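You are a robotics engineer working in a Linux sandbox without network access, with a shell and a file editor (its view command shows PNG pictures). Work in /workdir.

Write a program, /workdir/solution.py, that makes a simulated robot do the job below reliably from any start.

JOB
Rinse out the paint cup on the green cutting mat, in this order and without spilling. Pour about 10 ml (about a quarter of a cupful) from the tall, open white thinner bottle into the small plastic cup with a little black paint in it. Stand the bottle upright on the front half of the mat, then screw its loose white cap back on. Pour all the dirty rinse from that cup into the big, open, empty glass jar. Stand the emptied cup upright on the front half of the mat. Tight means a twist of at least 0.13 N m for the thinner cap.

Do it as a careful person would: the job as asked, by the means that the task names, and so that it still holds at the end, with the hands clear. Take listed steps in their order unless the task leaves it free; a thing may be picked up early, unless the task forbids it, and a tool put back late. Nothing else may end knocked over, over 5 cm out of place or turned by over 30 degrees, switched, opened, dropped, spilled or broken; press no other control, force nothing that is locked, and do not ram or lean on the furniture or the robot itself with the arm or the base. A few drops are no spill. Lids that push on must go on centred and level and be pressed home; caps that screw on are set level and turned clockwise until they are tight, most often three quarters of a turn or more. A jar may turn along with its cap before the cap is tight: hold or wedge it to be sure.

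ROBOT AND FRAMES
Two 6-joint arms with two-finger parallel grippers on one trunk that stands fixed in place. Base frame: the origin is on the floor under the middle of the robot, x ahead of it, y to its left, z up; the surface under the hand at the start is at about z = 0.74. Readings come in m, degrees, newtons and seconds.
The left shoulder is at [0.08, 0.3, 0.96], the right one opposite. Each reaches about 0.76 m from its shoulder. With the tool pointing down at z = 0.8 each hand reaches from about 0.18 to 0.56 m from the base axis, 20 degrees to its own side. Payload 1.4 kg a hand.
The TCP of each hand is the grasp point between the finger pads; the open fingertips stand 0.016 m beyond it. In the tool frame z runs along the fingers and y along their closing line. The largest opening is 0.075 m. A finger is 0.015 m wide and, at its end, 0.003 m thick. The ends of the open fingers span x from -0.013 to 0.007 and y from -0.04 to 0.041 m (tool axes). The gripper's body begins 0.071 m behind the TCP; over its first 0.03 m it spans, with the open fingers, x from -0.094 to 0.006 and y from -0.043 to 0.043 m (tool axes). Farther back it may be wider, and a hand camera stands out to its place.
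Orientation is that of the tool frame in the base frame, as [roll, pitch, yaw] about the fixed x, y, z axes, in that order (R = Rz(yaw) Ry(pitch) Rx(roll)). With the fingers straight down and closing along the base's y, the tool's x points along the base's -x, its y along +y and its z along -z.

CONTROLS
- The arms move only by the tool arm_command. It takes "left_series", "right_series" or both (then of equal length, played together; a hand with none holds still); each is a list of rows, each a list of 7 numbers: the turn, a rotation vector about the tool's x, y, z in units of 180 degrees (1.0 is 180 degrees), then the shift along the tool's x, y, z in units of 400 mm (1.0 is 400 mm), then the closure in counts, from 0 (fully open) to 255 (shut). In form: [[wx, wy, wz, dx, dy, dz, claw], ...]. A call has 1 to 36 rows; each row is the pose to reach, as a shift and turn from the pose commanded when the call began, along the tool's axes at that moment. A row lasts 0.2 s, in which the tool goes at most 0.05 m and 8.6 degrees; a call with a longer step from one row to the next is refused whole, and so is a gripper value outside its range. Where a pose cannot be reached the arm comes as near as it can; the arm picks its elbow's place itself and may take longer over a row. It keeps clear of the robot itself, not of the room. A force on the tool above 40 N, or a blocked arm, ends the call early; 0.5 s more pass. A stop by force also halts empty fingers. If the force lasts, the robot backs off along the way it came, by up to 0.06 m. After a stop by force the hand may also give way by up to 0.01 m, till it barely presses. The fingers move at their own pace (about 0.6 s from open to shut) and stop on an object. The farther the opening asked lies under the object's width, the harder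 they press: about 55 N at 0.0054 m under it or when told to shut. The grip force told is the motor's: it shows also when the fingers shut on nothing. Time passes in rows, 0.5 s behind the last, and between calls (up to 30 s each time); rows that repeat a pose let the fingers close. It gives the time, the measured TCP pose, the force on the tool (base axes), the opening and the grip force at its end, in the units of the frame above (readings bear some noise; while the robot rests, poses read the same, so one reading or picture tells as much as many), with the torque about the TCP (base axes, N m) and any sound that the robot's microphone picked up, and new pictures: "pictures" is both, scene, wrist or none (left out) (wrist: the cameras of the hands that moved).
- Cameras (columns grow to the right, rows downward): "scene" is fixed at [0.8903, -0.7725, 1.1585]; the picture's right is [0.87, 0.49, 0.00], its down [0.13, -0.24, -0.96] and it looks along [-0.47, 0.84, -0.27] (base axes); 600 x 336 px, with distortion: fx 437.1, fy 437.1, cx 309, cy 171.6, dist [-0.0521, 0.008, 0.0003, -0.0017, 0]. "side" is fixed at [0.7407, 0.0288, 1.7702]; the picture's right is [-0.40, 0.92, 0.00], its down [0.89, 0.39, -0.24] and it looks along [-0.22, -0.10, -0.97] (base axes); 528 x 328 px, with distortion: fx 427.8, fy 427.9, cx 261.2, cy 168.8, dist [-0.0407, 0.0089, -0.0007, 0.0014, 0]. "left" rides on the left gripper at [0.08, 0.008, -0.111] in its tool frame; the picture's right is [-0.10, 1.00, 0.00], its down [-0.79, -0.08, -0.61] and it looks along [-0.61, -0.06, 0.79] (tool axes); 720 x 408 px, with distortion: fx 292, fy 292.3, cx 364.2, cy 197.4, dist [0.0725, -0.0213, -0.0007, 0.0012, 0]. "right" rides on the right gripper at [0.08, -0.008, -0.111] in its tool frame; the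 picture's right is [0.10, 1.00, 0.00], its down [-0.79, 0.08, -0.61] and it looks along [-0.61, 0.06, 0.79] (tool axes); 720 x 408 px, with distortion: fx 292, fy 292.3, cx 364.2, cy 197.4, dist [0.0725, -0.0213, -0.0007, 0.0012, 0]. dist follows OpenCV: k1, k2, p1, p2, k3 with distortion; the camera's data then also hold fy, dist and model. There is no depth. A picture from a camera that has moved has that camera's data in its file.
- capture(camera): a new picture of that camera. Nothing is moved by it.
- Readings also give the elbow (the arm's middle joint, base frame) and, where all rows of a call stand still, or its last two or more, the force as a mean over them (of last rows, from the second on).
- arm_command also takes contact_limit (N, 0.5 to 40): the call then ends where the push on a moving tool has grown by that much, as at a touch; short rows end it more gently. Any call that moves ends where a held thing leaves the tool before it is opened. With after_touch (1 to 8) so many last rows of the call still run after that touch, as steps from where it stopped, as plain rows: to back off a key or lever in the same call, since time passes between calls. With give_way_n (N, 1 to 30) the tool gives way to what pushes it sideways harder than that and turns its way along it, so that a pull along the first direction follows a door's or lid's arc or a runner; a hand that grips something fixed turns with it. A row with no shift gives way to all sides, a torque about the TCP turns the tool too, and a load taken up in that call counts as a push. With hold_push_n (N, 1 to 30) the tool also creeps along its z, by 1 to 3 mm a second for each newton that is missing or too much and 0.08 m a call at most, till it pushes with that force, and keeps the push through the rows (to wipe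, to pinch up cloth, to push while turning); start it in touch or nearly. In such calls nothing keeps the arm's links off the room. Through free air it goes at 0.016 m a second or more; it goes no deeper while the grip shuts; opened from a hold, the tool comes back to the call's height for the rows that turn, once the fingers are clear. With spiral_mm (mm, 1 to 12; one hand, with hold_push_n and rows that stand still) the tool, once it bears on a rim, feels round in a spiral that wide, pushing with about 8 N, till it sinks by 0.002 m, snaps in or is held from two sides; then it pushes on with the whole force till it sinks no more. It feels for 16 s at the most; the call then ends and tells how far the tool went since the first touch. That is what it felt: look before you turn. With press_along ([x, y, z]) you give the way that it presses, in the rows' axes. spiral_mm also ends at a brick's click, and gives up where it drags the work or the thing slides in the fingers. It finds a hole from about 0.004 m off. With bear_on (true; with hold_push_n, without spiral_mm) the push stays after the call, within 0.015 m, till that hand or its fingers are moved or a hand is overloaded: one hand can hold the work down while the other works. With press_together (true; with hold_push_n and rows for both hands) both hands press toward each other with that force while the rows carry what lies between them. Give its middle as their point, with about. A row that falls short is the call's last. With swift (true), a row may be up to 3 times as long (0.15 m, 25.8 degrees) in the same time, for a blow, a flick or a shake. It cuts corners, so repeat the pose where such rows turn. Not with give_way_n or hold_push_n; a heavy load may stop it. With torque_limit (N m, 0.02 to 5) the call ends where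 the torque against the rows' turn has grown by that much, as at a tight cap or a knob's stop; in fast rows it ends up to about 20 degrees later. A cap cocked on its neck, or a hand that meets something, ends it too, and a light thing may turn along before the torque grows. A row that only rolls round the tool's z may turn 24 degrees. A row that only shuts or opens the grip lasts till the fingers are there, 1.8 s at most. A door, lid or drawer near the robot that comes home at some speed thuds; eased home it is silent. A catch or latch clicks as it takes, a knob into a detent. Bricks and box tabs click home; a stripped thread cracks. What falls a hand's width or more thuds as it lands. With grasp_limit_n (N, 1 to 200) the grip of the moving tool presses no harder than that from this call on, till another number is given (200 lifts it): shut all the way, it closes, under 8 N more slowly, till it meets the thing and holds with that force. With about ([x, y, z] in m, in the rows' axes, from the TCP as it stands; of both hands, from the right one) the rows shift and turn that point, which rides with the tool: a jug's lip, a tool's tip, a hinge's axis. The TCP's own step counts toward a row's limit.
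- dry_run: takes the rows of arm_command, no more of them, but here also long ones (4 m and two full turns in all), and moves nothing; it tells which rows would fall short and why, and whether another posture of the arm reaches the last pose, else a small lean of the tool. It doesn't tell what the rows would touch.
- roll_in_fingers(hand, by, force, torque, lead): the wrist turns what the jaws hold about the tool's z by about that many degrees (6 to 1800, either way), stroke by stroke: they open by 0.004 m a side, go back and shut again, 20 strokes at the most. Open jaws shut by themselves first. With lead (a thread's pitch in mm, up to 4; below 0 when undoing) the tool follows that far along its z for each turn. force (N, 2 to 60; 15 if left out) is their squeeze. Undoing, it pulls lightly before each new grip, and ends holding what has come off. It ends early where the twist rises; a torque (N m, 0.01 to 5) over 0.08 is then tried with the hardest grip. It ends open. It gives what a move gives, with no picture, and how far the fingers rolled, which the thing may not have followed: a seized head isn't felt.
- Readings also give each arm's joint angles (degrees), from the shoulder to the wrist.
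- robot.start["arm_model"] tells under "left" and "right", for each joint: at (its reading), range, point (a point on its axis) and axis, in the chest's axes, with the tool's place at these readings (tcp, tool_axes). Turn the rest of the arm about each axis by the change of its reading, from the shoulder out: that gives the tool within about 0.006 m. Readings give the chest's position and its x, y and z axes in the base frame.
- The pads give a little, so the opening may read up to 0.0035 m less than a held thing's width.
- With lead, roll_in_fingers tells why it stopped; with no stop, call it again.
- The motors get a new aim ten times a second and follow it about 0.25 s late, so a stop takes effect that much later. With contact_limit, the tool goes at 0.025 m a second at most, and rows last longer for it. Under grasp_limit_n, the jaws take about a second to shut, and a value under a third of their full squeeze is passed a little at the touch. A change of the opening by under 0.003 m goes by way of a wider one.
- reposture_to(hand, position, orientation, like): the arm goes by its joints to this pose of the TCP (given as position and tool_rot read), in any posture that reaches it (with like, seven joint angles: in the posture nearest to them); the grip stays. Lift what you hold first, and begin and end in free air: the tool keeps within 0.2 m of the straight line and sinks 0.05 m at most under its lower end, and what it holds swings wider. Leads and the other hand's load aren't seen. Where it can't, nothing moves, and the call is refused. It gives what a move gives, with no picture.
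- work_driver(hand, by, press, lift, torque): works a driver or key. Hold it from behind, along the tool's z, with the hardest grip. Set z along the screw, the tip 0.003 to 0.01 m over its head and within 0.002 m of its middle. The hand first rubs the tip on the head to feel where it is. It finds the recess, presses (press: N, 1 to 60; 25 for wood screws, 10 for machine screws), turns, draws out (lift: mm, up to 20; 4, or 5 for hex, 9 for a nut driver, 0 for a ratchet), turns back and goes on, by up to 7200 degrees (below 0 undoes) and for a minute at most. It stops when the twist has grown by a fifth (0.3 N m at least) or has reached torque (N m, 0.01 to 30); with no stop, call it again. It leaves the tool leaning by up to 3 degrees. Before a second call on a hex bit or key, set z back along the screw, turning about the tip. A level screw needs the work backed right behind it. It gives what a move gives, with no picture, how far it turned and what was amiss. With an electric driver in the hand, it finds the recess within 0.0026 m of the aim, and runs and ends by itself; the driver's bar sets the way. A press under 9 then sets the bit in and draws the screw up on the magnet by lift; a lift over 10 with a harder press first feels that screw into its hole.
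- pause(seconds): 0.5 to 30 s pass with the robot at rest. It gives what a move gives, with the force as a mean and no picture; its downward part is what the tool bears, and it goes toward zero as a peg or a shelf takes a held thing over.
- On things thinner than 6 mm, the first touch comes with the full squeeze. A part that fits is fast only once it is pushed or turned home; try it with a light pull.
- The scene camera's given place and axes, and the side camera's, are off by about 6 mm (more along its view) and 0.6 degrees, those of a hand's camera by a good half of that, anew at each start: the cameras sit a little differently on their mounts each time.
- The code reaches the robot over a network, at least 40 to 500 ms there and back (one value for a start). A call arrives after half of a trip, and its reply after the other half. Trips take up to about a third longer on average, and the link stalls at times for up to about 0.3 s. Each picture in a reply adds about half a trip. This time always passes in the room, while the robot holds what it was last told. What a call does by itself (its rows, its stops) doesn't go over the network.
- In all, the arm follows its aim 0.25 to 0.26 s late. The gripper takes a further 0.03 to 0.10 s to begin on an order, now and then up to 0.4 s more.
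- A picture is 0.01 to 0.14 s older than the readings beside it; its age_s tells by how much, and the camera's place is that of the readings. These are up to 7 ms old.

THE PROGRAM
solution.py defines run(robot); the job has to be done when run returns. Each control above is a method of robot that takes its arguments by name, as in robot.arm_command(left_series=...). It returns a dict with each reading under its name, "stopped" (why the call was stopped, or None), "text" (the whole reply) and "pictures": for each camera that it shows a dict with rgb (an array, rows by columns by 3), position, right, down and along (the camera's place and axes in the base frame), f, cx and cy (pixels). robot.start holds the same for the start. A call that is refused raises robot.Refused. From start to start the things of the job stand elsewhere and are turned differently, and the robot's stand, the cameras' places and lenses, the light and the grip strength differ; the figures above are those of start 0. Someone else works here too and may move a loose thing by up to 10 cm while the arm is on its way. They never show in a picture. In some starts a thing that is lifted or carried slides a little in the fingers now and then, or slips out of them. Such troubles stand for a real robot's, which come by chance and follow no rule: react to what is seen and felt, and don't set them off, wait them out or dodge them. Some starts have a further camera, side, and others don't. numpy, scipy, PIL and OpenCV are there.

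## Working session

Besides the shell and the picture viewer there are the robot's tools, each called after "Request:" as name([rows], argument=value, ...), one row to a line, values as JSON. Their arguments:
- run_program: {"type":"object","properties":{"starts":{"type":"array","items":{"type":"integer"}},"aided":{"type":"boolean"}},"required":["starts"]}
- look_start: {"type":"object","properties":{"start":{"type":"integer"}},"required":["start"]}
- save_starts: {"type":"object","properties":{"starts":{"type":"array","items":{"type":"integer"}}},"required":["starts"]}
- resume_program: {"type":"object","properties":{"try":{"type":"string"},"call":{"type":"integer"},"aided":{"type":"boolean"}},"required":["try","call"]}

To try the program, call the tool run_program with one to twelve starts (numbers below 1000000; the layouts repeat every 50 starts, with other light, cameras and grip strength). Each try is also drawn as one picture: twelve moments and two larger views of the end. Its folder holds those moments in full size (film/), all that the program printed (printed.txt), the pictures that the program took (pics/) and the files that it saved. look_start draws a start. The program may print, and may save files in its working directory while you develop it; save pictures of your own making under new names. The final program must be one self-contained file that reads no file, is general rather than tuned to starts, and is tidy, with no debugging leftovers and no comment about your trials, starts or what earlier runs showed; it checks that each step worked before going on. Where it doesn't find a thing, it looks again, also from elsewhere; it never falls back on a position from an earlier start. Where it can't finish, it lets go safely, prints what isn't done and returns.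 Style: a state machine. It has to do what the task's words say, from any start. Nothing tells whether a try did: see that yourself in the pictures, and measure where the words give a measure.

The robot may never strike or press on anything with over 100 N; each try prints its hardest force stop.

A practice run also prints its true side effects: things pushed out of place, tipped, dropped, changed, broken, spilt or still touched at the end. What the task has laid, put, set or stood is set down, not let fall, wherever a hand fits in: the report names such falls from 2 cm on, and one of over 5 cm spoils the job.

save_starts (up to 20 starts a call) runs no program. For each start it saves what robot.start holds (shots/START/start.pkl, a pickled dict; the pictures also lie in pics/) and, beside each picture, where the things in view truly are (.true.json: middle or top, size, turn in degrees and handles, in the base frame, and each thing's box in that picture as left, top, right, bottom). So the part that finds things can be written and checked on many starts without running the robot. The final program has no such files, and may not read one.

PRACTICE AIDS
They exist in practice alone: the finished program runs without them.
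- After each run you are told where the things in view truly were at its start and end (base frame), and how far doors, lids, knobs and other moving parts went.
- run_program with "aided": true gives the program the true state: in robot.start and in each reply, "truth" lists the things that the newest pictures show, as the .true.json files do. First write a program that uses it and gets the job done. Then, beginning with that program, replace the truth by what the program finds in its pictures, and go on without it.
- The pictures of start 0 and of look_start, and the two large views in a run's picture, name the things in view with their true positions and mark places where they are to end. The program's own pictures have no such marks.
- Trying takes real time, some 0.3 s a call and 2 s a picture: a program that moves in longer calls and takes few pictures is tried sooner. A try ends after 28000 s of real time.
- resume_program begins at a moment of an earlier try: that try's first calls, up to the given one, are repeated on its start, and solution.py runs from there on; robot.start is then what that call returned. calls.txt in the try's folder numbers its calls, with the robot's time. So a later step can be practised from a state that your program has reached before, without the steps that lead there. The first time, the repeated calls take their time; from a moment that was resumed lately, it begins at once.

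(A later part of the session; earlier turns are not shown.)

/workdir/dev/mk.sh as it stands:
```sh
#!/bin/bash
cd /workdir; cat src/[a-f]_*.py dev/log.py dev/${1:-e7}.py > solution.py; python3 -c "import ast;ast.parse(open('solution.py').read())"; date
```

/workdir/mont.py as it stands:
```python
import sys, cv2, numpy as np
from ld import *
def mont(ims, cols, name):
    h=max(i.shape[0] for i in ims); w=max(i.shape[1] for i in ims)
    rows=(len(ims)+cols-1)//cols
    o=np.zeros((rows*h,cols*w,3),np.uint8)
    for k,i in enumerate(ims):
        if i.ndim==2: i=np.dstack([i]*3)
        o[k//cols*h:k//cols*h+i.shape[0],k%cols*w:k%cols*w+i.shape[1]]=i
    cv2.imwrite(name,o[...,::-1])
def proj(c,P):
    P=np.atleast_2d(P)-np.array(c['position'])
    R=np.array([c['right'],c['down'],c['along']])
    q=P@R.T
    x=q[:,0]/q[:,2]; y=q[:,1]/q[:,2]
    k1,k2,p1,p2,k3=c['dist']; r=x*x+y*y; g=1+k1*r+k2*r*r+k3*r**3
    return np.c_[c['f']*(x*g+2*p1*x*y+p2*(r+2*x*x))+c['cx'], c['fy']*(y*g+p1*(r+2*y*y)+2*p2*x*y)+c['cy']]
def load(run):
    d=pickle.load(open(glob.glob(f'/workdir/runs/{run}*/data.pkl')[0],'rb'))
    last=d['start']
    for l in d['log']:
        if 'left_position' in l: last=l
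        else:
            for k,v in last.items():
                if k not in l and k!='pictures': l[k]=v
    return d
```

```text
truly, at the end (base frame, m): thinner bottle middle [0.456, -0.286, 0.831], turned -31.0 degrees; paint cup middle [0.45, -0.052, 0.761], turned -114.0 degrees; green cutting mat top [0.54, -0.1, 0.742], turned -90.0 degrees; waste jar middle [0.468, -0.131, 0.788], turned 164.0 degrees; thinner cap middle [0.456, -0.286, 0.915], turned -88.0 degrees; spare airbrush middle [0.516, 0.452, 0.829], turned -68.0 degrees; spare airbrush middle [0.548, -0.418, 0.82], turned 162.0 degrees; spare airbrush holder middle [0.517, 0.438, 0.793], turned -90.0 degrees; bottle cap middle [0.622, 0.414, 0.868], turned -90.0 degrees; spare airbrush middle [0.595, -0.418, 0.82], turned 162.0 degrees; bottle cap middle [0.65, 0.465, 0.908], turned -82.0 degrees; airbrush cup lid middle [0.464, 0.098, 0.745], turned -90.0 degrees; pipette middle [0.535, -0.143, 0.746], turned 88.0 degrees; airbrush middle [0.495, -0.608, 0.827], turned -76.0 degrees; water bottle middle [0.622, 0.414, 0.807], turned -90.0 degrees; spare airbrush middle [0.646, -0.418, 0.82], turned 162.0 degrees
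truly, parts that move: beige stick's clip lever turns from 0 (shut) to 20 (open) degrees: -0 at the start, -0 to -0 on the way, -0 at the end; pipette bulb slides from 0 (shut) to 5 (open) mm: -0 at the start, -0 to -0 on the way, -0 at the end; red clamp lever turns from 0 (shut) to 40 (open) degrees: -0 at the start, -0 to -0 on the way, -0 at the end; grey clamp lever turns from 0 (shut) to 40 (open) degrees: -0 at the start, -0 to -0 on the way, -0 at the end; grey clamp lever turns from 0 (shut) to 40 (open) degrees: -0 at the start, -0 to -0 on the way, -0 at the end; grey clamp lever turns from 0 (shut) to 40 (open) degrees: -0 at the start, -0 to -0 on the way, -0 at the end; silver stick's clip lever turns from 0 (shut) to 20 (open) degrees: -0 at the start, -0 to -0 on the way, -0 at the end; grey clamp lever turns from 0 (shut) to 40 (open) degrees: -0 at the start, -0 to -0 on the way, -0 at the end
take_bottle: stopped in row 12 (left hand): the held thing left the tool; the commanded pose is now the measured one
The cup holds 10.5 ml of thinner.
All steps are done.

start 809: the program ran to its end; ended at 488 s after 292 calls; force stops 0; side effects: none; picture: runs/048_start809/film.png
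truly, at the start (base frame, m): thinner bottle middle [0.635, -0.005, 0.831], turned 121.0 degrees; paint cup middle [0.524, 0.118, 0.761], turned -59.0 degrees; green cutting mat top [0.54, -0.1, 0.742], turned -90.0 degrees; waste jar middle [0.45, -0.139, 0.788], turned 135.0 degrees; spare airbrush middle [0.548, -0.418, 0.82], turned 162.0 degrees; spare airbrush middle [0.516, 0.452, 0.829], turned -68.0 degrees; spare airbrush holder middle [0.517, 0.438, 0.793], turned -90.0 degrees; pipette middle [0.535, -0.143, 0.746], turned 88.0 degrees; spare airbrush middle [0.595, -0.418, 0.82], turned 162.0 degrees; bottle cap middle [0.622, 0.414, 0.868], turned -90.0 degrees; airbrush cup lid middle [0.464, 0.098, 0.745], turned -90.0 degrees; water bottle middle [0.622, 0.414, 0.807], turned -90.0 degrees; cotton wad middle [0.625, -0.256, 0.75]; spare airbrush middle [0.646, -0.418, 0.82], turned 162.0 degrees; paint cap middle [0.677, -0.361, 0.788], turned -142.0 degrees; bottle cap middle [0.65, 0.465, 0.908], turned -82.0 degrees
truly, at the end (base frame, m): thinner bottle middle [0.47, -0.271, 0.831], turned 155.0 degrees; paint cup middle [0.449, -0.025, 0.761], turned -103.0 degrees; green cutting mat top [0.54, -0.1, 0.742], turned -90.0 degrees; waste jar middle [0.45, -0.139, 0.788], turned 135.0 degrees; thinner cap middle [0.47, -0.271, 0.915], turned 20.0 degrees; spare airbrush middle [0.516, 0.452, 0.829], turned -68.0 degrees; spare airbrush middle [0.548, -0.418, 0.82], turned 162.0 degrees; spare airbrush holder middle [0.517, 0.438, 0.793], turned -90.0 degrees; bottle cap middle [0.622, 0.414, 0.868], turned -90.0 degrees; spare airbrush middle [0.595, -0.418, 0.82], turned 162.0 degrees; bottle cap middle [0.65, 0.465, 0.908], turned -82.0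 degrees; airbrush cup lid middle [0.464, 0.098, 0.745], turned -90.0 degrees; pipette middle [0.535, -0.143, 0.746], turned 88.0 degrees; airbrush middle [0.495, -0.608, 0.827], turned -76.0 degrees; water bottle middle [0.622, 0.414, 0.807], turned -90.0 degrees; spare airbrush middle [0.646, -0.418, 0.82], turned 162.0 degrees
truly, parts that move: beige stick's clip lever turns from 0 (shut) to 20 (open) degrees: -0 at the start, -0 to -0 on the way, -0 at the end; pipette bulb slides from 0 (shut) to 5 (open) mm: -0 at the start, -0 to -0 on the way, -0 at the end; red clamp lever turns from 0 (shut) to 40 (open) degrees: -0 at the start, -0 to -0 on the way, -0 at the end; grey clamp lever turns from 0 (shut) to 40 (open) degrees: -0 at the start, -0 to -0 on the way, -0 at the end; grey clamp lever turns from 0 (shut) to 40 (open) degrees: -0 at the start, -0 to -0 on the way, -0 at the end; grey clamp lever turns from 0 (shut) to 40 (open) degrees: -0 at the start, -0 to -0 on the way, -0 at the end; grey clamp lever turns from 0 (shut) to 40 (open) degrees: -0 at the start, -0 to -0 on the way, -0 at the end; silver stick's clip lever turns from 0 (shut) to 20 (open) degrees: -0 at the start, -0 to -0 on the way, -0 at the end
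The cup holds 10.4 ml of thinner.
All steps are done.

start 811: the program ran to its end; ended at 606 s after 288 calls; force stops 0; side effects: none; picture: runs/048_start811/film.png
truly, at the start (base frame, m): thinner bottle middle [0.687, 0.001, 0.831], turned 155.0 degrees; paint cup middle [0.571, 0.072, 0.761], turned -110.0 degrees; green cutting mat top [0.59, -0.1, 0.742], turned -90.0 degrees; waste jar middle [0.511, -0.12, 0.788], turned -81.0 degrees; spare airbrush middle [0.598, -0.418, 0.82], turned 162.0 degrees; spare airbrush middle [0.566, 0.452, 0.829], turned -68.0 degrees; spare airbrush holder middle [0.567, 0.438, 0.793], turned -90.0 degrees; pipette bulb middle [0.583, -0.202, 0.754], slid to -0.0 (shut 0.0, open 0.005); pipette middle [0.585, -0.143, 0.746], turned 88.0 degrees; airbrush cup lid middle [0.514, 0.098, 0.745], turned -90.0 degrees; spare airbrush middle [0.645, -0.418, 0.82], turned 162.0 degrees; bottle cap middle [0.672, 0.414, 0.868], turned -90.0 degrees; cotton wad middle [0.675, -0.256, 0.75]; water bottle middle [0.672, 0.414, 0.807], turned -90.0 degrees; spare airbrush middle [0.696, -0.418, 0.82], turned 162.0 degrees; airbrush holder middle [0.523, -0.596, 0.791], turned -90.0 degrees
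truly, at the end (base frame, m): thinner bottle middle [0.505, -0.226, 0.831], turned 132.0 degrees; paint cup middle [0.498, -0.012, 0.761], turned -164.0 degrees; green cutting mat top [0.59, -0.1, 0.742], turned -90.0 degrees; waste jar middle [0.511, -0.12, 0.788], turned -81.0 degrees; thinner cap middle [0.505, -0.226, 0.915], turned 10.0 degrees; spare airbrush middle [0.566, 0.452, 0.829], turned -68.0 degrees; spare airbrush middle [0.598, -0.418, 0.82], turned 162.0 degrees; spare airbrush holder middle [0.567, 0.438, 0.793], turned -90.0 degrees; bottle cap middle [0.672, 0.414, 0.868], turned -90.0 degrees; airbrush cup lid middle [0.514, 0.098, 0.745], turned -90.0 degrees; spare airbrush middle [0.645, -0.418, 0.82], turned 162.0 degrees; airbrush middle [0.545, -0.608, 0.827], turned -76.0 degrees; pipette middle [0.585, -0.143, 0.746], turned 88.0 degrees; bottle cap middle [0.7, 0.465, 0.908], turned -82.0 degrees
truly, parts that move: pipette bulb slides from 0 (shut) to 5 (open) mm: -0 at the start, -0 to -0 on the way, -0 at the end; beige stick's clip lever turns from 0 (shut) to 20 (open) degrees: -0 at the start, -0 to -0 on the way, -0 at the end; red clamp lever turns from 0 (shut) to 40 (open) degrees: -0 at the start, -0 to -0 on the way, -0 at the end; silver stick's clip lever turns from 0 (shut) to 20 (open) degrees: -0 at the start, -0 to -0 on the way, -0 at the end; grey clamp lever turns from 0 (shut) to 40 (open) degrees: -0 at the start, -0 to -0 on the way, -0 at the end; grey clamp lever turns from 0 (shut) to 40 (open) degrees: -0 at the start, -0 to -0 on the way, -0 at the end; grey clamp lever turns from 0 (shut) to 40 (open) degrees: -0 at the start, -0 to -0 on the way, -0 at the end; grey clamp lever turns from 0 (shut) to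 40 (open) degrees: -0 at the start, -0 to -0 on the way, -0 at the end
The cup holds 10.0 ml of thinner.
All steps are done.

start 812: the program ran to its end; ended at 926 s after 526 calls; force stops 0; side effects: none; picture: runs/048_start812/film.png
truly, at the start (base frame, m): thinner bottle middle [0.652, -0.07, 0.831], turned -41.0 degrees; paint cup middle [0.528, 0.018, 0.761], turned 80.0 degrees; green cutting mat top [0.54, -0.15, 0.742], turned -90.0 degrees; waste jar middle [0.468, -0.199, 0.788], turned -4.0 degrees; spare airbrush middle [0.516, 0.402, 0.829], turned -68.0 degrees; spare airbrush holder middle [0.517, 0.388, 0.793], turned -90.0 degrees; pipette bulb middle [0.533, -0.252, 0.754], slid to -0.0 (shut 0.0, open 0.005); pipette middle [0.535, -0.193, 0.746], turned 88.0 degrees; bottle cap middle [0.622, 0.364, 0.868], turned -90.0 degrees; spare airbrush middle [0.548, -0.468, 0.82], turned 162.0 degrees; water bottle middle [0.622, 0.364, 0.807], turned -90.0 degrees; cotton wad middle [0.625, -0.306, 0.75]; spare airbrush middle [0.595, -0.468, 0.82], turned 162.0 degrees; bottle cap middle [0.65, 0.415, 0.908], turned -82.0 degrees; acrylic thinner bottle middle [0.65, 0.415, 0.827], turned -82.0 degrees; thinner cap middle [0.59, -0.14, 0.75], turned -90.0 degrees
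truly, at the end (base frame, m): thinner bottle middle [0.457, -0.303, 0.831], turned -21.0 degrees; paint cup middle [0.467, -0.089, 0.761], turned 8.0 degrees; green cutting mat top [0.54, -0.15, 0.742], turned -90.0 degrees; waste jar middle [0.468, -0.199, 0.788], turned -4.0 degrees; thinner cap middle [0.457, -0.303, 0.915], turned 10.0 degrees; spare airbrush middle [0.516, 0.402, 0.829], turned -68.0 degrees; spare airbrush holder middle [0.517, 0.388, 0.793], turned -90.0 degrees; bottle cap middle [0.622, 0.364, 0.868], turned -90.0 degrees; spare airbrush middle [0.548, -0.468, 0.82], turned 162.0 degrees; bottle cap middle [0.65, 0.415, 0.908], turned -82.0 degrees; pipette middle [0.535, -0.193, 0.746], turned 88.0 degrees; spare airbrush middle [0.595, -0.468, 0.82], turned 162.0 degrees; water bottle middle [0.622, 0.364, 0.807], turned -90.0 degrees; acrylic thinner bottle middle [0.65, 0.415, 0.827], turned -82.0 degrees; airbrush cup lid middle [0.464, 0.048, 0.745], turned -90.0 degrees; spare airbrush middle [0.646, -0.468, 0.82], turned 162.0 degrees
truly, parts that move: pipette bulb slides from 0 (shut) to 5 (open) mm: -0 at the start, -0 to -0 on the way, -0 at the end; beige stick's clip lever turns from 0 (shut) to 20 (open) degrees: -0 at the start, -0 to -0 on the way, -0 at the end; red clamp lever turns from 0 (shut) to 40 (open) degrees: -0 at the start, -0 to -0 on the way, -0 at the end; grey clamp lever turns from 0 (shut) to 40 (open) degrees: -0 at the start, -0 to -0 on the way, -0 at the end; grey clamp lever turns from 0 (shut) to 40 (open) degrees: -0 at the start, -0 to -0 on the way, -0 at the end; silver stick's clip lever turns from 0 (shut) to 20 (open) degrees: -0 at the start, -0 to -0 on the way, -0 at the end; grey clamp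 lever turns from 0 (shut) to 40 (open) degrees: -0 at the start, -0 to -0 on the way, -0 at the end; grey clamp lever turns from 0 (shut) to 40 (open) degrees: -0 at the start, -0 to -0 on the way, -0 at the end
stand_bottle: the bottle does not come to stand on the mat
stand_bottle: the bottle does not come to stand on the mat
stand_bottle: the bottle does not come to stand on the mat
The cup holds 9.7 ml of thinner.
empty_cup: the jar is no longer where it stood
All steps are done.

start 813: the program ran to its end; ended at 496 s after 310 calls; force stops 0; side effects: none; picture: runs/048_start813/film.png
truly, at the start (base frame, m): thinner bottle middle [0.577, -0.017, 0.831], turned -16.0 degrees; paint cup middle [0.467, 0.097, 0.761], turned 6.0 degrees; green cutting mat top [0.49, -0.1, 0.742], turned -90.0 degrees; waste jar middle [0.403, -0.224, 0.788], turned -50.0 degrees; spare airbrush middle [0.498, -0.418, 0.82], turned 162.0 degrees; spare airbrush middle [0.466, 0.452, 0.829], turned -68.0 degrees; spare airbrush holder middle [0.467, 0.438, 0.793], turned -90.0 degrees; spare airbrush middle [0.545, -0.418, 0.82], turned 162.0 degrees; bottle cap middle [0.572, 0.414, 0.868], turned -90.0 degrees; pipette middle [0.485, -0.143, 0.746], turned 88.0 degrees; water bottle middle [0.572, 0.414, 0.807], turned -90.0 degrees; cotton wad middle [0.575, -0.256, 0.75]; spare airbrush middle [0.596, -0.418, 0.82], turned 162.0 degrees; airbrush cup lid middle [0.414, 0.098, 0.745], turned -90.0 degrees; paint cap middle [0.627, -0.361, 0.788], turned -142.0 degrees; bottle cap middle [0.6, 0.465, 0.908], turned -82.0 degrees
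truly, at the end (base frame, m): thinner bottle middle [0.407, -0.059, 0.831], turned 29.0 degrees; paint cup middle [0.416, -0.295, 0.761], turned -29.0 degrees; green cutting mat top [0.49, -0.1, 0.742], turned -90.0 degrees; waste jar middle [0.429, -0.193, 0.788], turned -48.0 degrees; thinner cap middle [0.407, -0.059, 0.915], turned -41.0 degrees; spare airbrush middle [0.466, 0.452, 0.829], turned -68.0 degrees; spare airbrush middle [0.498, -0.418, 0.82], turned 162.0 degrees; bottle cap middle [0.572, 0.414, 0.868], turned -90.0 degrees; spare airbrush middle [0.545, -0.418, 0.82], turned 162.0 degrees; spare airbrush holder middle [0.467, 0.438, 0.793], turned -90.0 degrees; bottle cap middle [0.6, 0.465, 0.908], turned -82.0 degrees; pipette bulb middle [0.483, -0.202, 0.754], slid to -0.0 (shut 0.0, open 0.005); pipette middle [0.485, -0.143, 0.746], turned 88.0 degrees; water bottle middle [0.572, 0.414, 0.807], turned -90.0 degrees; spare airbrush middle [0.596, -0.418, 0.82], turned 162.0 degrees; airbrush cup lid middle [0.414, 0.098, 0.745], turned -90.0 degrees
truly, parts that move: pipette bulb slides from 0 (shut) to 5 (open) mm: -0 at the start, -0 to -0 on the way, -0 at the end; red clamp lever turns from 0 (shut) to 40 (open) degrees: -0 at the start, -0 to -0 on the way, -0 at the end; grey clamp lever turns from 0 (shut) to 40 (open) degrees: -0 at the start, -0 to -0 on the way, -0 at the end; grey clamp lever turns from 0 (shut) to 40 (open) degrees: -0 at the start, -0 to -0 on the way, -0 at the end; grey clamp lever turns from 0 (shut) to 40 (open) degrees: -0 at the start, -0 to -0 on the way, -0 at the end; beige stick's clip lever turns from 0 (shut) to 20 (open) degrees: -0 at the start, -0 to -0 on the way, -0 at the end; silver stick's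 clip lever turns from 0 (shut) to 20 (open) degrees: -0 at the start, -0 to -0 on the way, -0 at the end; grey clamp lever turns from 0 (shut) to 40 (open) degrees: -0 at the start, -0 to -0 on the way, -0 at the end
The cup holds 11.4 ml of thinner.
empty_cup: the jar is no longer where it stood
All steps are done.

start 815: the program ran to its end; ended at 561 s after 280 calls; force stops 0; side effects: none; picture: runs/048_start815/film.png
truly, at the start (base frame, m): thinner bottle middle [0.625, 0.049, 0.831], turned -142.0 degrees; paint cup middle [0.528, 0.141, 0.761], turned 3.0 degrees; green cutting mat top [0.54, -0.05, 0.742], turned -90.0 degrees; waste jar middle [0.458, -0.118, 0.788], turned -96.0 degrees; spare airbrush middle [0.548, -0.368, 0.82], turned 162.0 degrees; airbrush cup lid middle [0.464, 0.148, 0.745], turned -90.0 degrees; spare airbrush middle [0.595, -0.368, 0.82], turned 162.0 degrees; pipette bulb middle [0.533, -0.152, 0.754], slid to -0.0 (shut 0.0, open 0.005); spare airbrush middle [0.516, 0.502, 0.829], turned -68.0 degrees; spare airbrush holder middle [0.517, 0.488, 0.793], turned -90.0 degrees; spare airbrush middle [0.646, -0.368, 0.82], turned 162.0 degrees; pipette middle [0.535, -0.093, 0.746], turned 88.0 degrees; airbrush trigger middle [0.499, -0.557, 0.846], slid to -0.0 (shut 0.0, open 0.004); bottle cap middle [0.622, 0.464, 0.868], turned -90.0 degrees; airbrush middle [0.495, -0.558, 0.827], turned -76.0 degrees; cotton wad middle [0.625, -0.206, 0.75]
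truly, at the end (base frame, m): thinner bottle middle [0.455, -0.233, 0.831], turned -91.0 degrees; paint cup middle [0.45, -0.018, 0.761], turned -32.0 degrees; green cutting mat top [0.54, -0.05, 0.742], turned -90.0 degrees; waste jar middle [0.458, -0.118, 0.788], turned -96.0 degrees; thinner cap middle [0.455, -0.233, 0.915], turned 11.0 degrees; spare airbrush middle [0.548, -0.368, 0.82], turned 162.0 degrees; spare airbrush middle [0.516, 0.502, 0.829], turned -68.0 degrees; airbrush trigger middle [0.499, -0.557, 0.846], slid to -0.0 (shut 0.0, open 0.004); spare airbrush middle [0.595, -0.368, 0.82], turned 162.0 degrees; airbrush middle [0.495, -0.558, 0.827], turned -76.0 degrees; airbrush cup lid middle [0.464, 0.148, 0.745], turned -90.0 degrees; bottle cap middle [0.622, 0.464, 0.868], turned -90.0 degrees; spare airbrush holder middle [0.517, 0.488, 0.793], turned -90.0 degrees; airbrush holder middle [0.473, -0.546, 0.791], turned -90.0 degrees; spare airbrush middle [0.646, -0.368, 0.82], turned 162.0 degrees; bottle cap middle [0.65, 0.515, 0.908], turned -82.0 degrees
truly, parts that move: pipette bulb slides from 0 (shut) to 5 (open) mm: -0 at the start, -0 to -0 on the way, -0 at the end; airbrush trigger slides from 0 (shut) to 4 (open) mm: -0 at the start, -0 to -0 on the way, -0 at the end; beige stick's clip lever turns from 0 (shut) to 20 (open) degrees: -0 at the start, -0 to -0 on the way, -0 at the end; red clamp lever turns from 0 (shut) to 40 (open) degrees: -0 at the start, -0 to -0 on the way, -0 at the end; grey clamp lever turns from 0 (shut) to 40 (open) degrees: -0 at the start, -0 to -0 on the way, -0 at the end; grey clamp lever turns from 0 (shut) to 40 (open) degrees: -0 at the start, -0 to -0 on the way, -0 at the end; grey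 clamp lever turns from 0 (shut) to 40 (open) degrees: -0 at the start, -0 to -0 on the way, -0 at the end; silver stick's clip lever turns from 0 (shut) to 20 (open) degrees: -0 at the start, -0 to -0 on the way, -0 at the end
The cup holds 10.2 ml of thinner.
All steps are done.

start 817: the program ran to its end; ended at 520 s after 281 calls; force stops 0; side effects: none; picture: runs/048_start817/film.png
truly, at the start (base frame, m): thinner bottle middle [0.582, -0.023, 0.831], turned -80.0 degrees; paint cup middle [0.474, 0.103, 0.761], turned -110.0 degrees; green cutting mat top [0.49, -0.1, 0.742], turned -90.0 degrees; waste jar middle [0.397, -0.142, 0.788], turned 104.0 degrees; spare airbrush middle [0.498, -0.418, 0.82], turned 162.0 degrees; spare airbrush middle [0.466, 0.452, 0.829], turned -68.0 degrees; spare airbrush holder middle [0.467, 0.438, 0.793], turned -90.0 degrees; spare airbrush middle [0.545, -0.418, 0.82], turned 162.0 degrees; bottle cap middle [0.572, 0.414, 0.868], turned -90.0 degrees; pipette middle [0.485, -0.143, 0.746], turned 88.0 degrees; water bottle middle [0.572, 0.414, 0.807], turned -90.0 degrees; cotton wad middle [0.575, -0.256, 0.75]; spare airbrush middle [0.596, -0.418, 0.82], turned 162.0 degrees; airbrush cup lid middle [0.414, 0.098, 0.745], turned -90.0 degrees; paint cap middle [0.627, -0.361, 0.788], turned -142.0 degrees; bottle cap middle [0.6, 0.465, 0.908], turned -82.0 degrees
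truly, at the end (base frame, m): thinner bottle middle [0.436, -0.282, 0.831], turned -34.0 degrees; paint cup middle [0.397, -0.025, 0.761], turned -152.0 degrees; green cutting mat top [0.49, -0.1, 0.742], turned -90.0 degrees; waste jar middle [0.397, -0.142, 0.788], turned 104.0 degrees; thinner cap middle [0.436, -0.282, 0.915], turned 11.0 degrees; spare airbrush middle [0.466, 0.452, 0.829], turned -68.0 degrees; spare airbrush middle [0.498, -0.418, 0.82], turned 162.0 degrees; bottle cap middle [0.572, 0.414, 0.868], turned -90.0 degrees; spare airbrush holder middle [0.467, 0.438, 0.793], turned -90.0 degrees; spare airbrush middle [0.545, -0.418, 0.82], turned 162.0 degrees; bottle cap middle [0.6, 0.465, 0.908], turned -82.0 degrees; water bottle middle [0.572, 0.414, 0.807], turned -90.0 degrees; airbrush cup lid middle [0.414, 0.098, 0.745], turned -90.0 degrees; pipette middle [0.485, -0.143, 0.746], turned 88.0 degrees; spare airbrush middle [0.596, -0.418, 0.82], turned 162.0 degrees; airbrush middle [0.445, -0.608, 0.827], turned -76.0 degrees
truly, parts that move: pipette bulb slides from 0 (shut) to 5 (open) mm: -0 at the start, -0 to -0 on the way, -0 at the end; red clamp lever turns from 0 (shut) to 40 (open) degrees: -0 at the start, -0 to -0 on the way, -0 at the end; grey clamp lever turns from 0 (shut) to 40 (open) degrees: -0 at the start, -0 to -0 on the way, -0 at the end; grey clamp lever turns from 0 (shut) to 40 (open) degrees: -0 at the start, -0 to -0 on the way, -0 at the end; grey clamp lever turns from 0 (shut) to 40 (open) degrees: -0 at the start, -0 to -0 on the way, -0 at the end; beige stick's clip lever turns from 0 (shut) to 20 (open) degrees: -0 at the start, -0 to -0 on the way, -0 at the end; silver stick's clip lever turns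 from 0 (shut) to 20 (open) degrees: -0 at the start, -0 to -0 on the way, -0 at the end; grey clamp lever turns from 0 (shut) to 40 (open) degrees: -0 at the start, -0 to -0 on the way, -0 at the end
The cup holds 11.4 ml of thinner.
All steps are done.

start 818: the program ran to its end; ended at 606 s after 293 calls; force stops 0; side effects: none; picture: runs/048_start818/film.png
truly, at the start (base frame, m): thinner bottle middle [0.628, -0.029, 0.831], turned -5.0 degrees; paint cup middle [0.521, 0.072, 0.761], turned -110.0 degrees; green cutting mat top [0.54, -0.1, 0.742], turned -90.0 degrees; waste jar middle [0.466, -0.132, 0.788], turned 2.0 degrees; spare airbrush middle [0.548, -0.418, 0.82], turned 162.0 degrees; spare airbrush middle [0.516, 0.452, 0.829], turned -68.0 degrees; spare airbrush holder middle [0.517, 0.438, 0.793], turned -90.0 degrees; pipette middle [0.535, -0.143, 0.746], turned 88.0 degrees; spare airbrush middle [0.595, -0.418, 0.82], turned 162.0 degrees; bottle cap middle [0.622, 0.414, 0.868], turned -90.0 degrees; airbrush cup lid middle [0.464, 0.098, 0.745], turned -90.0 degrees; cotton wad middle [0.625, -0.256, 0.75]; water bottle middle [0.622, 0.414, 0.807], turned -90.0 degrees; spare airbrush middle [0.646, -0.418, 0.82], turned 162.0 degrees; paint cap middle [0.677, -0.361, 0.788], turned -142.0 degrees; bottle cap middle [0.65, 0.465, 0.908], turned -82.0 degrees
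truly, at the end (base frame, m): thinner bottle middle [0.456, -0.238, 0.831], turned 11.0 degrees; paint cup middle [0.453, -0.053, 0.761], turned -114.0 degrees; green cutting mat top [0.54, -0.1, 0.742], turned -90.0 degrees; waste jar middle [0.466, -0.132, 0.788], turned 2.0 degrees; thinner cap middle [0.456, -0.238, 0.915], turned 19.0 degrees; spare airbrush middle [0.516, 0.452, 0.829], turned -68.0 degrees; spare airbrush middle [0.548, -0.418, 0.82], turned 162.0 degrees; spare airbrush holder middle [0.517, 0.438, 0.793], turned -90.0 degrees; bottle cap middle [0.622, 0.414, 0.868], turned -90.0 degrees; spare airbrush middle [0.595, -0.418, 0.82], turned 162.0 degrees; bottle cap middle [0.65, 0.465, 0.908], turned -82.0 degrees; airbrush cup lid middle [0.464, 0.098, 0.745], turned -90.0 degrees; airbrush trigger middle [0.499, -0.607, 0.846], slid to -0.0 (shut 0.0, open 0.004); pipette middle [0.535, -0.143, 0.746], turned 88.0 degrees; airbrush middle [0.495, -0.608, 0.827], turned -76.0 degrees; water bottle middle [0.622, 0.414, 0.807], turned -90.0 degrees
truly, parts that move: pipette bulb slides from 0 (shut) to 5 (open) mm: -0 at the start, -0 to -0 on the way, -0 at the end; beige stick's clip lever turns from 0 (shut) to 20 (open) degrees: -0 at the start, -0 to -0 on the way, -0 at the end; airbrush trigger slides from 0 (shut) to 4 (open) mm: -0 at the start, -0 to -0 on the way, -0 at the end; red clamp lever turns from 0 (shut) to 40 (open) degrees: -0 at the start, -0 to -0 on the way, -0 at the end; silver stick's clip lever turns from 0 (shut) to 20 (open) degrees: -0 at the start, -0 to -0 on the way, -0 at the end; grey clamp lever turns from 0 (shut) to 40 (open) degrees: -0 at the start, -0 to -0 on the way, -0 at the end; grey clamp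 lever turns from 0 (shut) to 40 (open) degrees: -0 at the start, -0 to -0 on the way, -0 at the end; grey clamp lever turns from 0 (shut) to 40 (open) degrees: -0 at the start, -0 to -0 on the way, -0 at the end
The cup holds 10.9 ml of thinner.
All steps are done.

start 819: the program ran to its end; ended at 585 s after 314 calls; force stops 0; side effects: none; picture: runs/048_start819/film.png
truly, at the start (base frame, m): thinner bottle middle [0.654, -0.085, 0.831], turned -92.0 degrees; paint cup middle [0.521, 0.022, 0.761], turned -110.0 degrees; green cutting mat top [0.54, -0.15, 0.742], turned -90.0 degrees; waste jar middle [0.45, -0.239, 0.788], turned 66.0 degrees; spare airbrush middle [0.516, 0.402, 0.829], turned -68.0 degrees; spare airbrush holder middle [0.517, 0.388, 0.793], turned -90.0 degrees; pipette bulb middle [0.533, -0.252, 0.754], slid to -0.0 (shut 0.0, open 0.005); pipette middle [0.535, -0.193, 0.746], turned 88.0 degrees; bottle cap middle [0.622, 0.364, 0.868], turned -90.0 degrees; spare airbrush middle [0.548, -0.468, 0.82], turned 162.0 degrees; water bottle middle [0.622, 0.364, 0.807], turned -90.0 degrees; cotton wad middle [0.625, -0.306, 0.75]; spare airbrush middle [0.595, -0.468, 0.82], turned 162.0 degrees; bottle cap middle [0.65, 0.415, 0.908], turned -82.0 degrees; thinner cap middle [0.59, -0.14, 0.75], turned -90.0 degrees; acrylic thinner bottle middle [0.65, 0.415, 0.827], turned -82.0 degrees
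truly, at the end (base frame, m): thinner bottle middle [0.458, -0.077, 0.831], turned -92.0 degrees; paint cup middle [0.452, -0.346, 0.761], turned -74.0 degrees; green cutting mat top [0.54, -0.15, 0.742], turned -90.0 degrees; waste jar middle [0.45, -0.239, 0.788], turned 66.0 degrees; thinner cap middle [0.458, -0.077, 0.915], turned -36.0 degrees; spare airbrush middle [0.516, 0.402, 0.829], turned -68.0 degrees; spare airbrush holder middle [0.517, 0.388, 0.793], turned -90.0 degrees; bottle cap middle [0.622, 0.364, 0.868], turned -90.0 degrees; spare airbrush middle [0.548, -0.468, 0.82], turned 162.0 degrees; pipette bulb middle [0.533, -0.252, 0.754], slid to -0.0 (shut 0.0, open 0.005); bottle cap middle [0.65, 0.415, 0.908], turned -82.0 degrees; pipette middle [0.535, -0.193, 0.746], turned 88.0 degrees; spare airbrush middle [0.595, -0.468, 0.82], turned 162.0 degrees; water bottle middle [0.622, 0.364, 0.807], turned -90.0 degrees; acrylic thinner bottle middle [0.65, 0.415, 0.827], turned -82.0 degrees; cotton wad middle [0.625, -0.306, 0.75]
truly, parts that move: pipette bulb slides from 0 (shut) to 5 (open) mm: -0 at the start, -0 to -0 on the way, -0 at the end; red clamp lever turns from 0 (shut) to 40 (open) degrees: -0 at the start, -0 to -0 on the way, -0 at the end; grey clamp lever turns from 0 (shut) to 40 (open) degrees: -0 at the start, -0 to -0 on the way, -0 at the end; silver stick's clip lever turns from 0 (shut) to 20 (open) degrees: -0 at the start, -0 to -0 on the way, -0 at the end; grey clamp lever turns from 0 (shut) to 40 (open) degrees: -0 at the start, -0 to -0 on the way, -0 at the end; grey clamp lever turns from 0 (shut) to 40 (open) degrees: -0 at the start, -0 to -0 on the way, -0 at the end; beige stick's clip lever turns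 from 0 (shut) to 20 (open) degrees: -0 at the start, -0 to -0 on the way, -0 at the end; grey clamp lever turns from 0 (shut) to 40 (open) degrees: -0 at the start, -0 to -0 on the way, -0 at the end
The cup holds 10.0 ml of thinner.
steady_bottle: there is no free way for the left arm
steady_bottle: there is no free way for the left arm
All steps are done.
```

View /workdir/runs/048_start812/film.png

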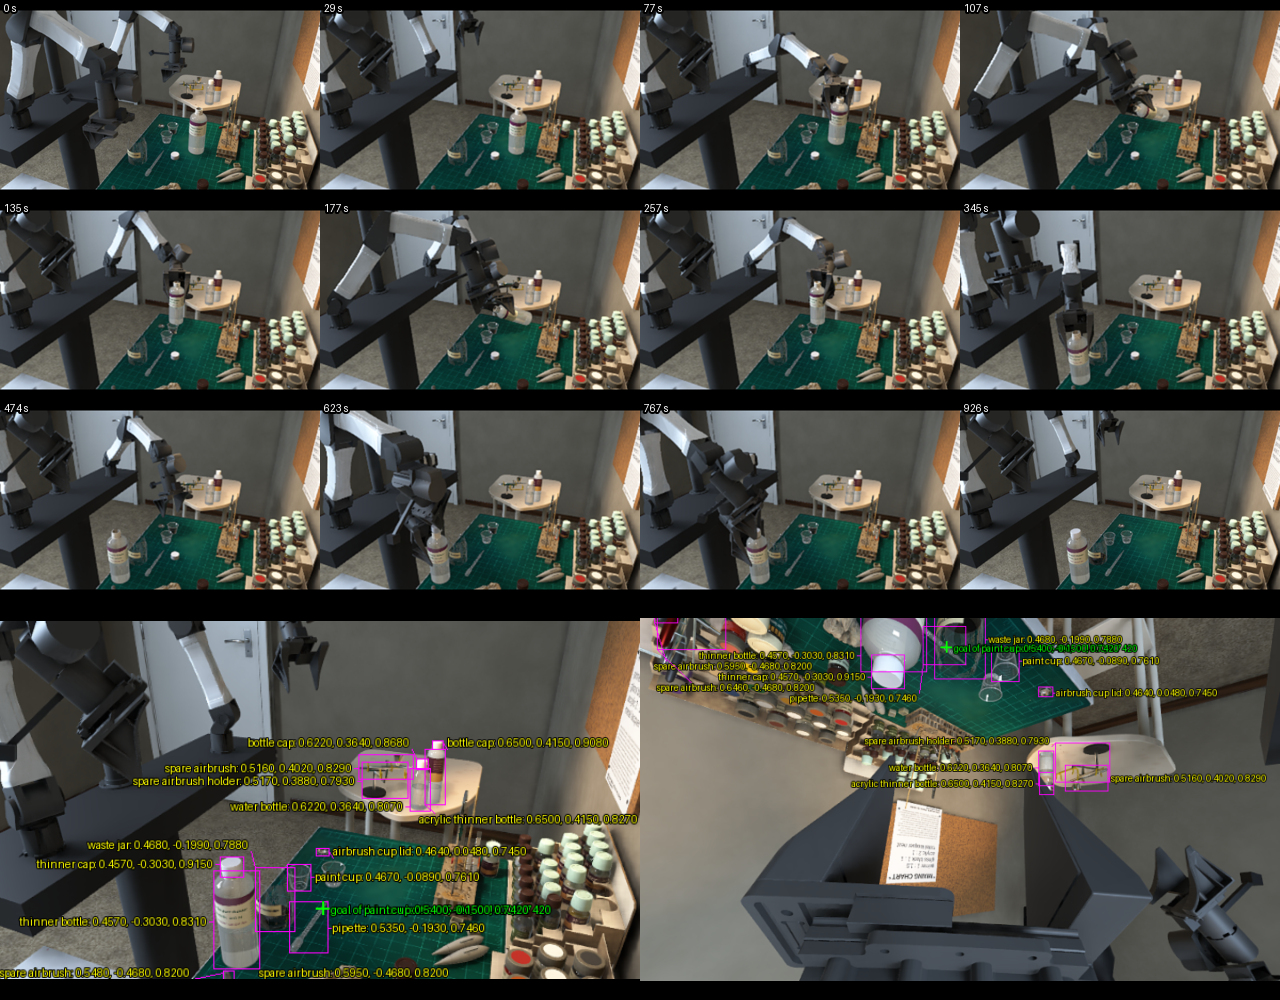

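```bash
cd /workdir; cp solution.py dev/sol_048.py; ls runs/048_start812; ls runs/048_start812/pics | wc -l; head -5 runs/048_start812/calls.txt | cut -c1-400; cat dev/b1.py | head -30
```

```text
calls.txt
film
film.png
pics
printed.txt
solution.py
226
1 0.2 s dry_run
2 3.5 s arm_command
3 3.9 s dry_run
4 6.5 s arm_command
5 15.6 s dry_run
from h import *
import sys
n,s=map(int,sys.argv[1:3]); d=runlog(n,s)
side=sys.argv[3]
for i,(name,k,r) in enumerate(d['calls']):
    if name=='arm_command' and side+'_series' in k and int(sys.argv[4])<=i+1<=int(sys.argv[5]):
        rows=np.array(k[side+'_series'])
        print(i+1,len(rows),'t',r['time'],'pos',r[side+'_position'],'q',np.array(r[side+'_joint angles'])[JOINTS],'F',r[side+'_force'],'T',r[side+'_ft_torque'],(r['stopped'] or '')[:20])
```

```bash
cd /workdir; dev/mk.sh; cat dev/log.py; cat dev/e7.py; cat dev/h.py
```

```text
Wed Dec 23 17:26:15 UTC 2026

import pickle, traceback, time as _time
LOG = []
def _fmt(x):
    if isinstance(x, np.ndarray): return '[' + ' '.join(('%.2f' if np.abs(x).max() < 1 else '%.1f') % v for v in x.ravel()) + ']'
    if isinstance(x, (float, np.floating)): return '%.2f' % x
    return str(x)
def _pack(v):
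    if isinstance(v, View): return dict(png=cv2.imencode('.png', v.rgb.astype(np.uint8))[1], matrix=v.matrix, dist=v.distortion, pose=v.pose, tool=v.tool, opening=v.opening)
    if isinstance(v, list): return [_pack(x) for x in v]
    return v
def note(*a, **k):
    text = ' '.join(_fmt(x) for x in a)
    LOG.append(dict(label=a[0], args=[str(x) if isinstance(x, (Exception, tuple)) else x for x in a[1:]], text=text, call=len(Spy.calls), **{n: _pack(v) for n, v in k.items()}))
class Spy:
    calls = []
    def __init__(s, r): s.r = r; s.start = r.start; s.Refused = r.Refused
    def __getattr__(s, n):
        def f(**k):
            r = getattr(s.r, n)(**k); Spy.calls.append((n, k, {a: b for a, b in r.items() if a != 'pictures'})); return r
        return f
def logged(main, robot):
    try: main(Spy(robot))
    except Exception: note('CRASH', traceback.format_exc()); print(traceback.format_exc()[-600:])
    open('log.txt', 'w').write(''.join('%d c%d %s\n' % (i, l['call'], l['text']) for i, l in enumerate(LOG)))
    pickle.dump(dict(log=LOG, calls=Spy.calls, start={a: b for a, b in robot.start.items() if a != 'pictures'}), open('data.pkl', 'wb'))
def run(robot): logged(lambda r: Job(r).run(), robot)
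import sys; sys.path[:0]=['/workdir','/workdir/dev']
from mont import *
import time
for f in sorted(glob.glob('/workdir/src/[a-y]_*.py')): exec(compile(open(f).read(),f,'exec'))
np.set_printoptions(suppress=True,linewidth=200)
class Fake:
    class Refused(Exception): pass
    def __init__(s,start): s.start=start
S7=[0,1,2,3,7,8,14,20,27,31,36,43]
def tr(i):
    t={}
    for x in truth(i%50): t.setdefault(x['name'],np.array(x.get('centre',x.get('top'))))
    m=t['green cutting mat']
    return dict(mat=m[:2],bottle=t['thinner bottle'][:2],cup=t['paint cup'][:2],jar=t['waste jar'][:2],cap=m[:2]+(0.05,0.01),spare=m[:2]+(-0.014,0.095))
def survey(i,verbose=False):
    d=pickle.load(open(f'/workdir/runs/007_start{i}/data.pkl','rb'))
    b=Body(Fake(d['start'])); views=[]
    for arm in b.arms:
        v=View(d['start']['pictures'][arm.side]); m=inverse(arm.tool)@v.pose
        arm.mount=fit_mount([r['pictures'][arm.side] for r in d['replies']],m)
        if verbose>1: print(arm.side,'mount',(twist_between(m,arm.mount)*([1000]*3+[57.3]*3)).round(1))
    for r in d['replies']:
        for arm in b.arms:
            arm.read(r); t0=arm.tool; v=b.look(arm,r['pictures'][arm.side]); v.side=arm.side; views.append(v)
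            if verbose: print(arm.side,v.on_grid,v.dbg,(getattr(v,"slide",np.zeros(2))*1000).round(1),(twist_between(t0,arm.tool)*([1000]*3+[57.3]*3)).round(1), (arm.terms[BASE]*1000).round(1), np.degrees(arm.terms[OFFSET]).round(1))
    b.off=off_grid(b.origin-tr(i)['mat']-(0.0110,0.0207))
    return d,b,views
def u8(v): return np.ascontiguousarray(v.rgb.clip(0,255).astype(np.uint8))
def draw_shape(im,v,shape,frame,scale=1,org=(0,0),col=(255,0,0)):
    p,t=shape.edges(transform(inverse(frame),v.pose[:3,3])); px=v.project(transform(frame,p))
    for x,y in (px-org+0.5)*scale-0.5: cv2.circle(im,(int(round(x)),int(round(y))),1 if scale>2 else 0,col,-1)
def crop(v,centre,half,size=320,shapes=(),flip=True):
    c=v.project(np.array(centre)); hp=int(half*v.matrix[0,0]/((centre-v.pose[:3,3])@v.pose[:3,2]))+1
    org=c.round().astype(int)-hp; s=size/(2*hp)
    im=np.pad(u8(v),((900,900),(900,900),(0,0)))[org[1]+900:org[1]+900+2*hp,org[0]+900:org[0]+900+2*hp]
    im=cv2.resize(im,(size,size),interpolation=cv2.INTER_CUBIC)
    for sh,fr in shapes: draw_shape(im,v,sh,fr,s,org)
    return im[::-1,::-1] if flip else im
def unpack(p):
    if isinstance(p,list): return [unpack(x) for x in p]
    v=View(dict(rgb=cv2.imdecode(p['png'],1),f=p['matrix'][0,0],fy=p['matrix'][1,1],cx=p['matrix'][0,2],cy=p['matrix'][1,2],dist=p['dist'],right=[1,0,0],down=[0,1,0],along=[0,0,1],position=np.zeros(3)))
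    v.pose=p['pose']
    if p['tool'] is not None: v.attach(p['tool'],p['opening'])
    return v
def runlog(n,s): return pickle.load(open(f'/workdir/runs/{n:03d}_start{s}/data.pkl','rb'))
class Replay:
    class Refused(Exception): pass
    def __init__(s,n,st):
        s.dir=f'/workdir/runs/{n:03d}_start{st}'; d=runlog(n,st); s.calls=d['calls']; s.k=0
        s.start=d.get('start') or pickle.load(open(f'/workdir/runs/007_start{st}/data.pkl','rb'))['start']
        s.groups=sorted({f.split('/')[-1][:3] for f in glob.glob(s.dir+'/pics/*.png')})
        if 'pictures' not in s.start: s.start['pictures']=s.pics()
        else: s.groups.pop(0)
    def pics(s):
        g=s.groups.pop(0)
        return {f.split('_')[-1][:-4]:dict(json.load(open(f[:-3]+'json')),rgb=cv2.imread(f)[...,::-1]) for f in glob.glob(f'{s.dir}/pics/{g}_*.png')}
    def __getattr__(s,n):
        def f(**k):
            if s.k>=len(s.calls): raise EOFError
            m,kk,r=s.calls[s.k]; s.k+=1; assert m==n,(m,n,s.k)
            return dict(r,pictures=s.pics() if n=='capture' or 'pictures' in kk else {})
        return f
def module_of(n,st):
    import types; m=types.ModuleType('sol'); exec(compile(open(f'/workdir/runs/{n:03d}_start{st}/solution.py').read(),'sol','exec'),m.__dict__); return m
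def draw_support(v,shape,frame):
    im=u8(v); p,t=shape.edges(transform(inverse(frame),v.pose[:3,3])); p,t=transform(frame,p),t@frame[:3,:3].T
    seen=v.sees(p); px,nr=edge_pixels(v,p[seen],t[seen]); o,s=edge_candidates(v,px,nr,shape.kinds[seen],4); sup=(s*np.exp(-0.5*o**2)).max(1)
    for (x,y),q in zip(px,sup): cv2.circle(im,(int(round(x)),int(round(y))),1,(0,255,0) if q>0.5 else (255,255,0) if q>0.25 else (255,0,0),-1)
    return im
def label(im,text):
    im=np.ascontiguousarray(im); cv2.putText(im,text,(2,14),0,0.5,(0,0,0),3); cv2.putText(im,text,(2,14),0,0.5,(255,255,0)); return im

def job_at(n,s,c):
    """the Job of run n (its own code) as it stood when it wanted call c+1, rebuilt with the present classes"""
    import os
    p=f'/workdir/runs/{n:03d}_start{s}/job{c}.pkl'
    if not os.path.exists(p):
        m=module_of(n,s); sys.modules['sol']=m; r=Replay(n,s); r.calls=r.calls[:c]; m.note=lambda *a,**k:None; m.print=lambda *a:None
        j=m.Job(m.Spy(r))
        try: j.run()
        except EOFError: pass
        j.body.robot=None
        class P(pickle.Pickler):
            def persistent_id(self,o): return next((k for k,v in m.__dict__.items() if v is o),None) if isinstance(o,m.Shape) else None
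        P(open(p,'wb')).dump(j)
    class U(pickle.Unpickler):
        def find_class(self,mod,name): return globals()[name] if mod=='sol' else super().find_class(mod,name)
        def persistent_load(self,k): return globals()[k]
    return U(open(p,'rb')).load()
def note(*a,**k): pass
```

Request:
run_program(starts=[812,819])

```text
start 812: the program ran to its end; ended at 773 s after 507 calls; force stops 0; side effects: none; picture: runs/049_start812/film.png
truly, at the start (base frame, m): thinner bottle middle [0.652, -0.07, 0.831], turned -41.0 degrees; paint cup middle [0.528, 0.018, 0.761], turned 80.0 degrees; green cutting mat top [0.54, -0.15, 0.742], turned -90.0 degrees; waste jar middle [0.468, -0.199, 0.788], turned -4.0 degrees; spare airbrush middle [0.516, 0.402, 0.829], turned -68.0 degrees; spare airbrush holder middle [0.517, 0.388, 0.793], turned -90.0 degrees; pipette bulb middle [0.533, -0.252, 0.754], slid to -0.0 (shut 0.0, open 0.005); pipette middle [0.535, -0.193, 0.746], turned 88.0 degrees; bottle cap middle [0.622, 0.364, 0.868], turned -90.0 degrees; spare airbrush middle [0.548, -0.468, 0.82], turned 162.0 degrees; water bottle middle [0.622, 0.364, 0.807], turned -90.0 degrees; cotton wad middle [0.625, -0.306, 0.75]; spare airbrush middle [0.595, -0.468, 0.82], turned 162.0 degrees; bottle cap middle [0.65, 0.415, 0.908], turned -82.0 degrees; acrylic thinner bottle middle [0.65, 0.415, 0.827], turned -82.0 degrees; thinner cap middle [0.59, -0.14, 0.75], turned -90.0 degrees
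truly, at the end (base frame, m): thinner bottle middle [0.457, -0.318, 0.831], turned -34.0 degrees; paint cup middle [0.451, -0.091, 0.761], turned 11.0 degrees; green cutting mat top [0.54, -0.15, 0.742], turned -90.0 degrees; waste jar middle [0.468, -0.199, 0.788], turned -4.0 degrees; thinner cap middle [0.457, -0.318, 0.915], turned 5.0 degrees; spare airbrush middle [0.516, 0.402, 0.829], turned -68.0 degrees; spare airbrush holder middle [0.517, 0.388, 0.793], turned -90.0 degrees; bottle cap middle [0.622, 0.364, 0.868], turned -90.0 degrees; spare airbrush middle [0.548, -0.468, 0.82], turned 162.0 degrees; bottle cap middle [0.65, 0.415, 0.908], turned -82.0 degrees; pipette middle [0.535, -0.193, 0.746], turned 88.0 degrees; spare airbrush middle [0.595, -0.468, 0.82], turned 162.0 degrees; water bottle middle [0.622, 0.364, 0.807], turned -90.0 degrees; acrylic thinner bottle middle [0.65, 0.415, 0.827], turned -82.0 degrees; airbrush cup lid middle [0.464, 0.048, 0.745], turned -90.0 degrees; spare airbrush middle [0.646, -0.468, 0.82], turned 162.0 degrees
truly, parts that move: pipette bulb slides from 0 (shut) to 5 (open) mm: -0 at the start, -0 to -0 on the way, -0 at the end; beige stick's clip lever turns from 0 (shut) to 20 (open) degrees: -0 at the start, -0 to -0 on the way, -0 at the end; red clamp lever turns from 0 (shut) to 40 (open) degrees: -0 at the start, -0 to -0 on the way, -0 at the end; grey clamp lever turns from 0 (shut) to 40 (open) degrees: -0 at the start, -0 to -0 on the way, -0 at the end; grey clamp lever turns from 0 (shut) to 40 (open) degrees: -0 at the start, -0 to -0 on the way, -0 at the end; silver stick's clip lever turns from 0 (shut) to 20 (open) degrees: -0 at the start, -0 to -0 on the way, -0 at the end; grey clamp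 lever turns from 0 (shut) to 40 (open) degrees: -0 at the start, -0 to -0 on the way, -0 at the end; grey clamp lever turns from 0 (shut) to 40 (open) degrees: -0 at the start, -0 to -0 on the way, -0 at the end
The cup holds 12.1 ml of thinner.
All steps are done.

start 819: the program ran to its end; ended at 559 s after 308 calls; force stops 0; side effects: none; picture: runs/049_start819/film.png
truly, at the start (base frame, m): thinner bottle middle [0.654, -0.085, 0.831], turned -92.0 degrees; paint cup middle [0.521, 0.022, 0.761], turned -110.0 degrees; green cutting mat top [0.54, -0.15, 0.742], turned -90.0 degrees; waste jar middle [0.45, -0.239, 0.788], turned 66.0 degrees; spare airbrush middle [0.516, 0.402, 0.829], turned -68.0 degrees; spare airbrush holder middle [0.517, 0.388, 0.793], turned -90.0 degrees; pipette bulb middle [0.533, -0.252, 0.754], slid to -0.0 (shut 0.0, open 0.005); pipette middle [0.535, -0.193, 0.746], turned 88.0 degrees; bottle cap middle [0.622, 0.364, 0.868], turned -90.0 degrees; spare airbrush middle [0.548, -0.468, 0.82], turned 162.0 degrees; water bottle middle [0.622, 0.364, 0.807], turned -90.0 degrees; cotton wad middle [0.625, -0.306, 0.75]; spare airbrush middle [0.595, -0.468, 0.82], turned 162.0 degrees; bottle cap middle [0.65, 0.415, 0.908], turned -82.0 degrees; thinner cap middle [0.59, -0.14, 0.75], turned -90.0 degrees; acrylic thinner bottle middle [0.65, 0.415, 0.827], turned -82.0 degrees
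truly, at the end (base frame, m): thinner bottle middle [0.456, -0.08, 0.831], turned -83.0 degrees; paint cup middle [0.527, -0.345, 0.761], turned -72.0 degrees; green cutting mat top [0.54, -0.15, 0.742], turned -90.0 degrees; waste jar middle [0.45, -0.239, 0.788], turned 66.0 degrees; thinner cap middle [0.456, -0.08, 0.915], turned -36.0 degrees; spare airbrush middle [0.516, 0.402, 0.829], turned -68.0 degrees; spare airbrush holder middle [0.517, 0.388, 0.793], turned -90.0 degrees; bottle cap middle [0.622, 0.364, 0.868], turned -90.0 degrees; spare airbrush middle [0.548, -0.468, 0.82], turned 162.0 degrees; pipette bulb middle [0.533, -0.252, 0.754], slid to -0.0 (shut 0.0, open 0.005); bottle cap middle [0.65, 0.415, 0.908], turned -82.0 degrees; pipette middle [0.535, -0.193, 0.746], turned 88.0 degrees; spare airbrush middle [0.595, -0.468, 0.82], turned 162.0 degrees; water bottle middle [0.622, 0.364, 0.807], turned -90.0 degrees; acrylic thinner bottle middle [0.65, 0.415, 0.827], turned -82.0 degrees; cotton wad middle [0.625, -0.307, 0.75]
truly, parts that move: pipette bulb slides from 0 (shut) to 5 (open) mm: -0 at the start, -0 to -0 on the way, -0 at the end; red clamp lever turns from 0 (shut) to 40 (open) degrees: -0 at the start, -0 to -0 on the way, -0 at the end; grey clamp lever turns from 0 (shut) to 40 (open) degrees: -0 at the start, -0 to -0 on the way, -0 at the end; silver stick's clip lever turns from 0 (shut) to 20 (open) degrees: -0 at the start, -0 to -0 on the way, -0 at the end; grey clamp lever turns from 0 (shut) to 40 (open) degrees: -0 at the start, -0 to -0 on the way, -0 at the end; grey clamp lever turns from 0 (shut) to 40 (open) degrees: -0 at the start, -0 to -0 on the way, -0 at the end; beige stick's clip lever turns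 from 0 (shut) to 20 (open) degrees: -0 at the start, -0 to -0 on the way, -0 at the end; grey clamp lever turns from 0 (shut) to 40 (open) degrees: -0 at the start, -0 to -0 on the way, -0 at the end
The cup holds 9.7 ml of thinner.
All steps are done.
```

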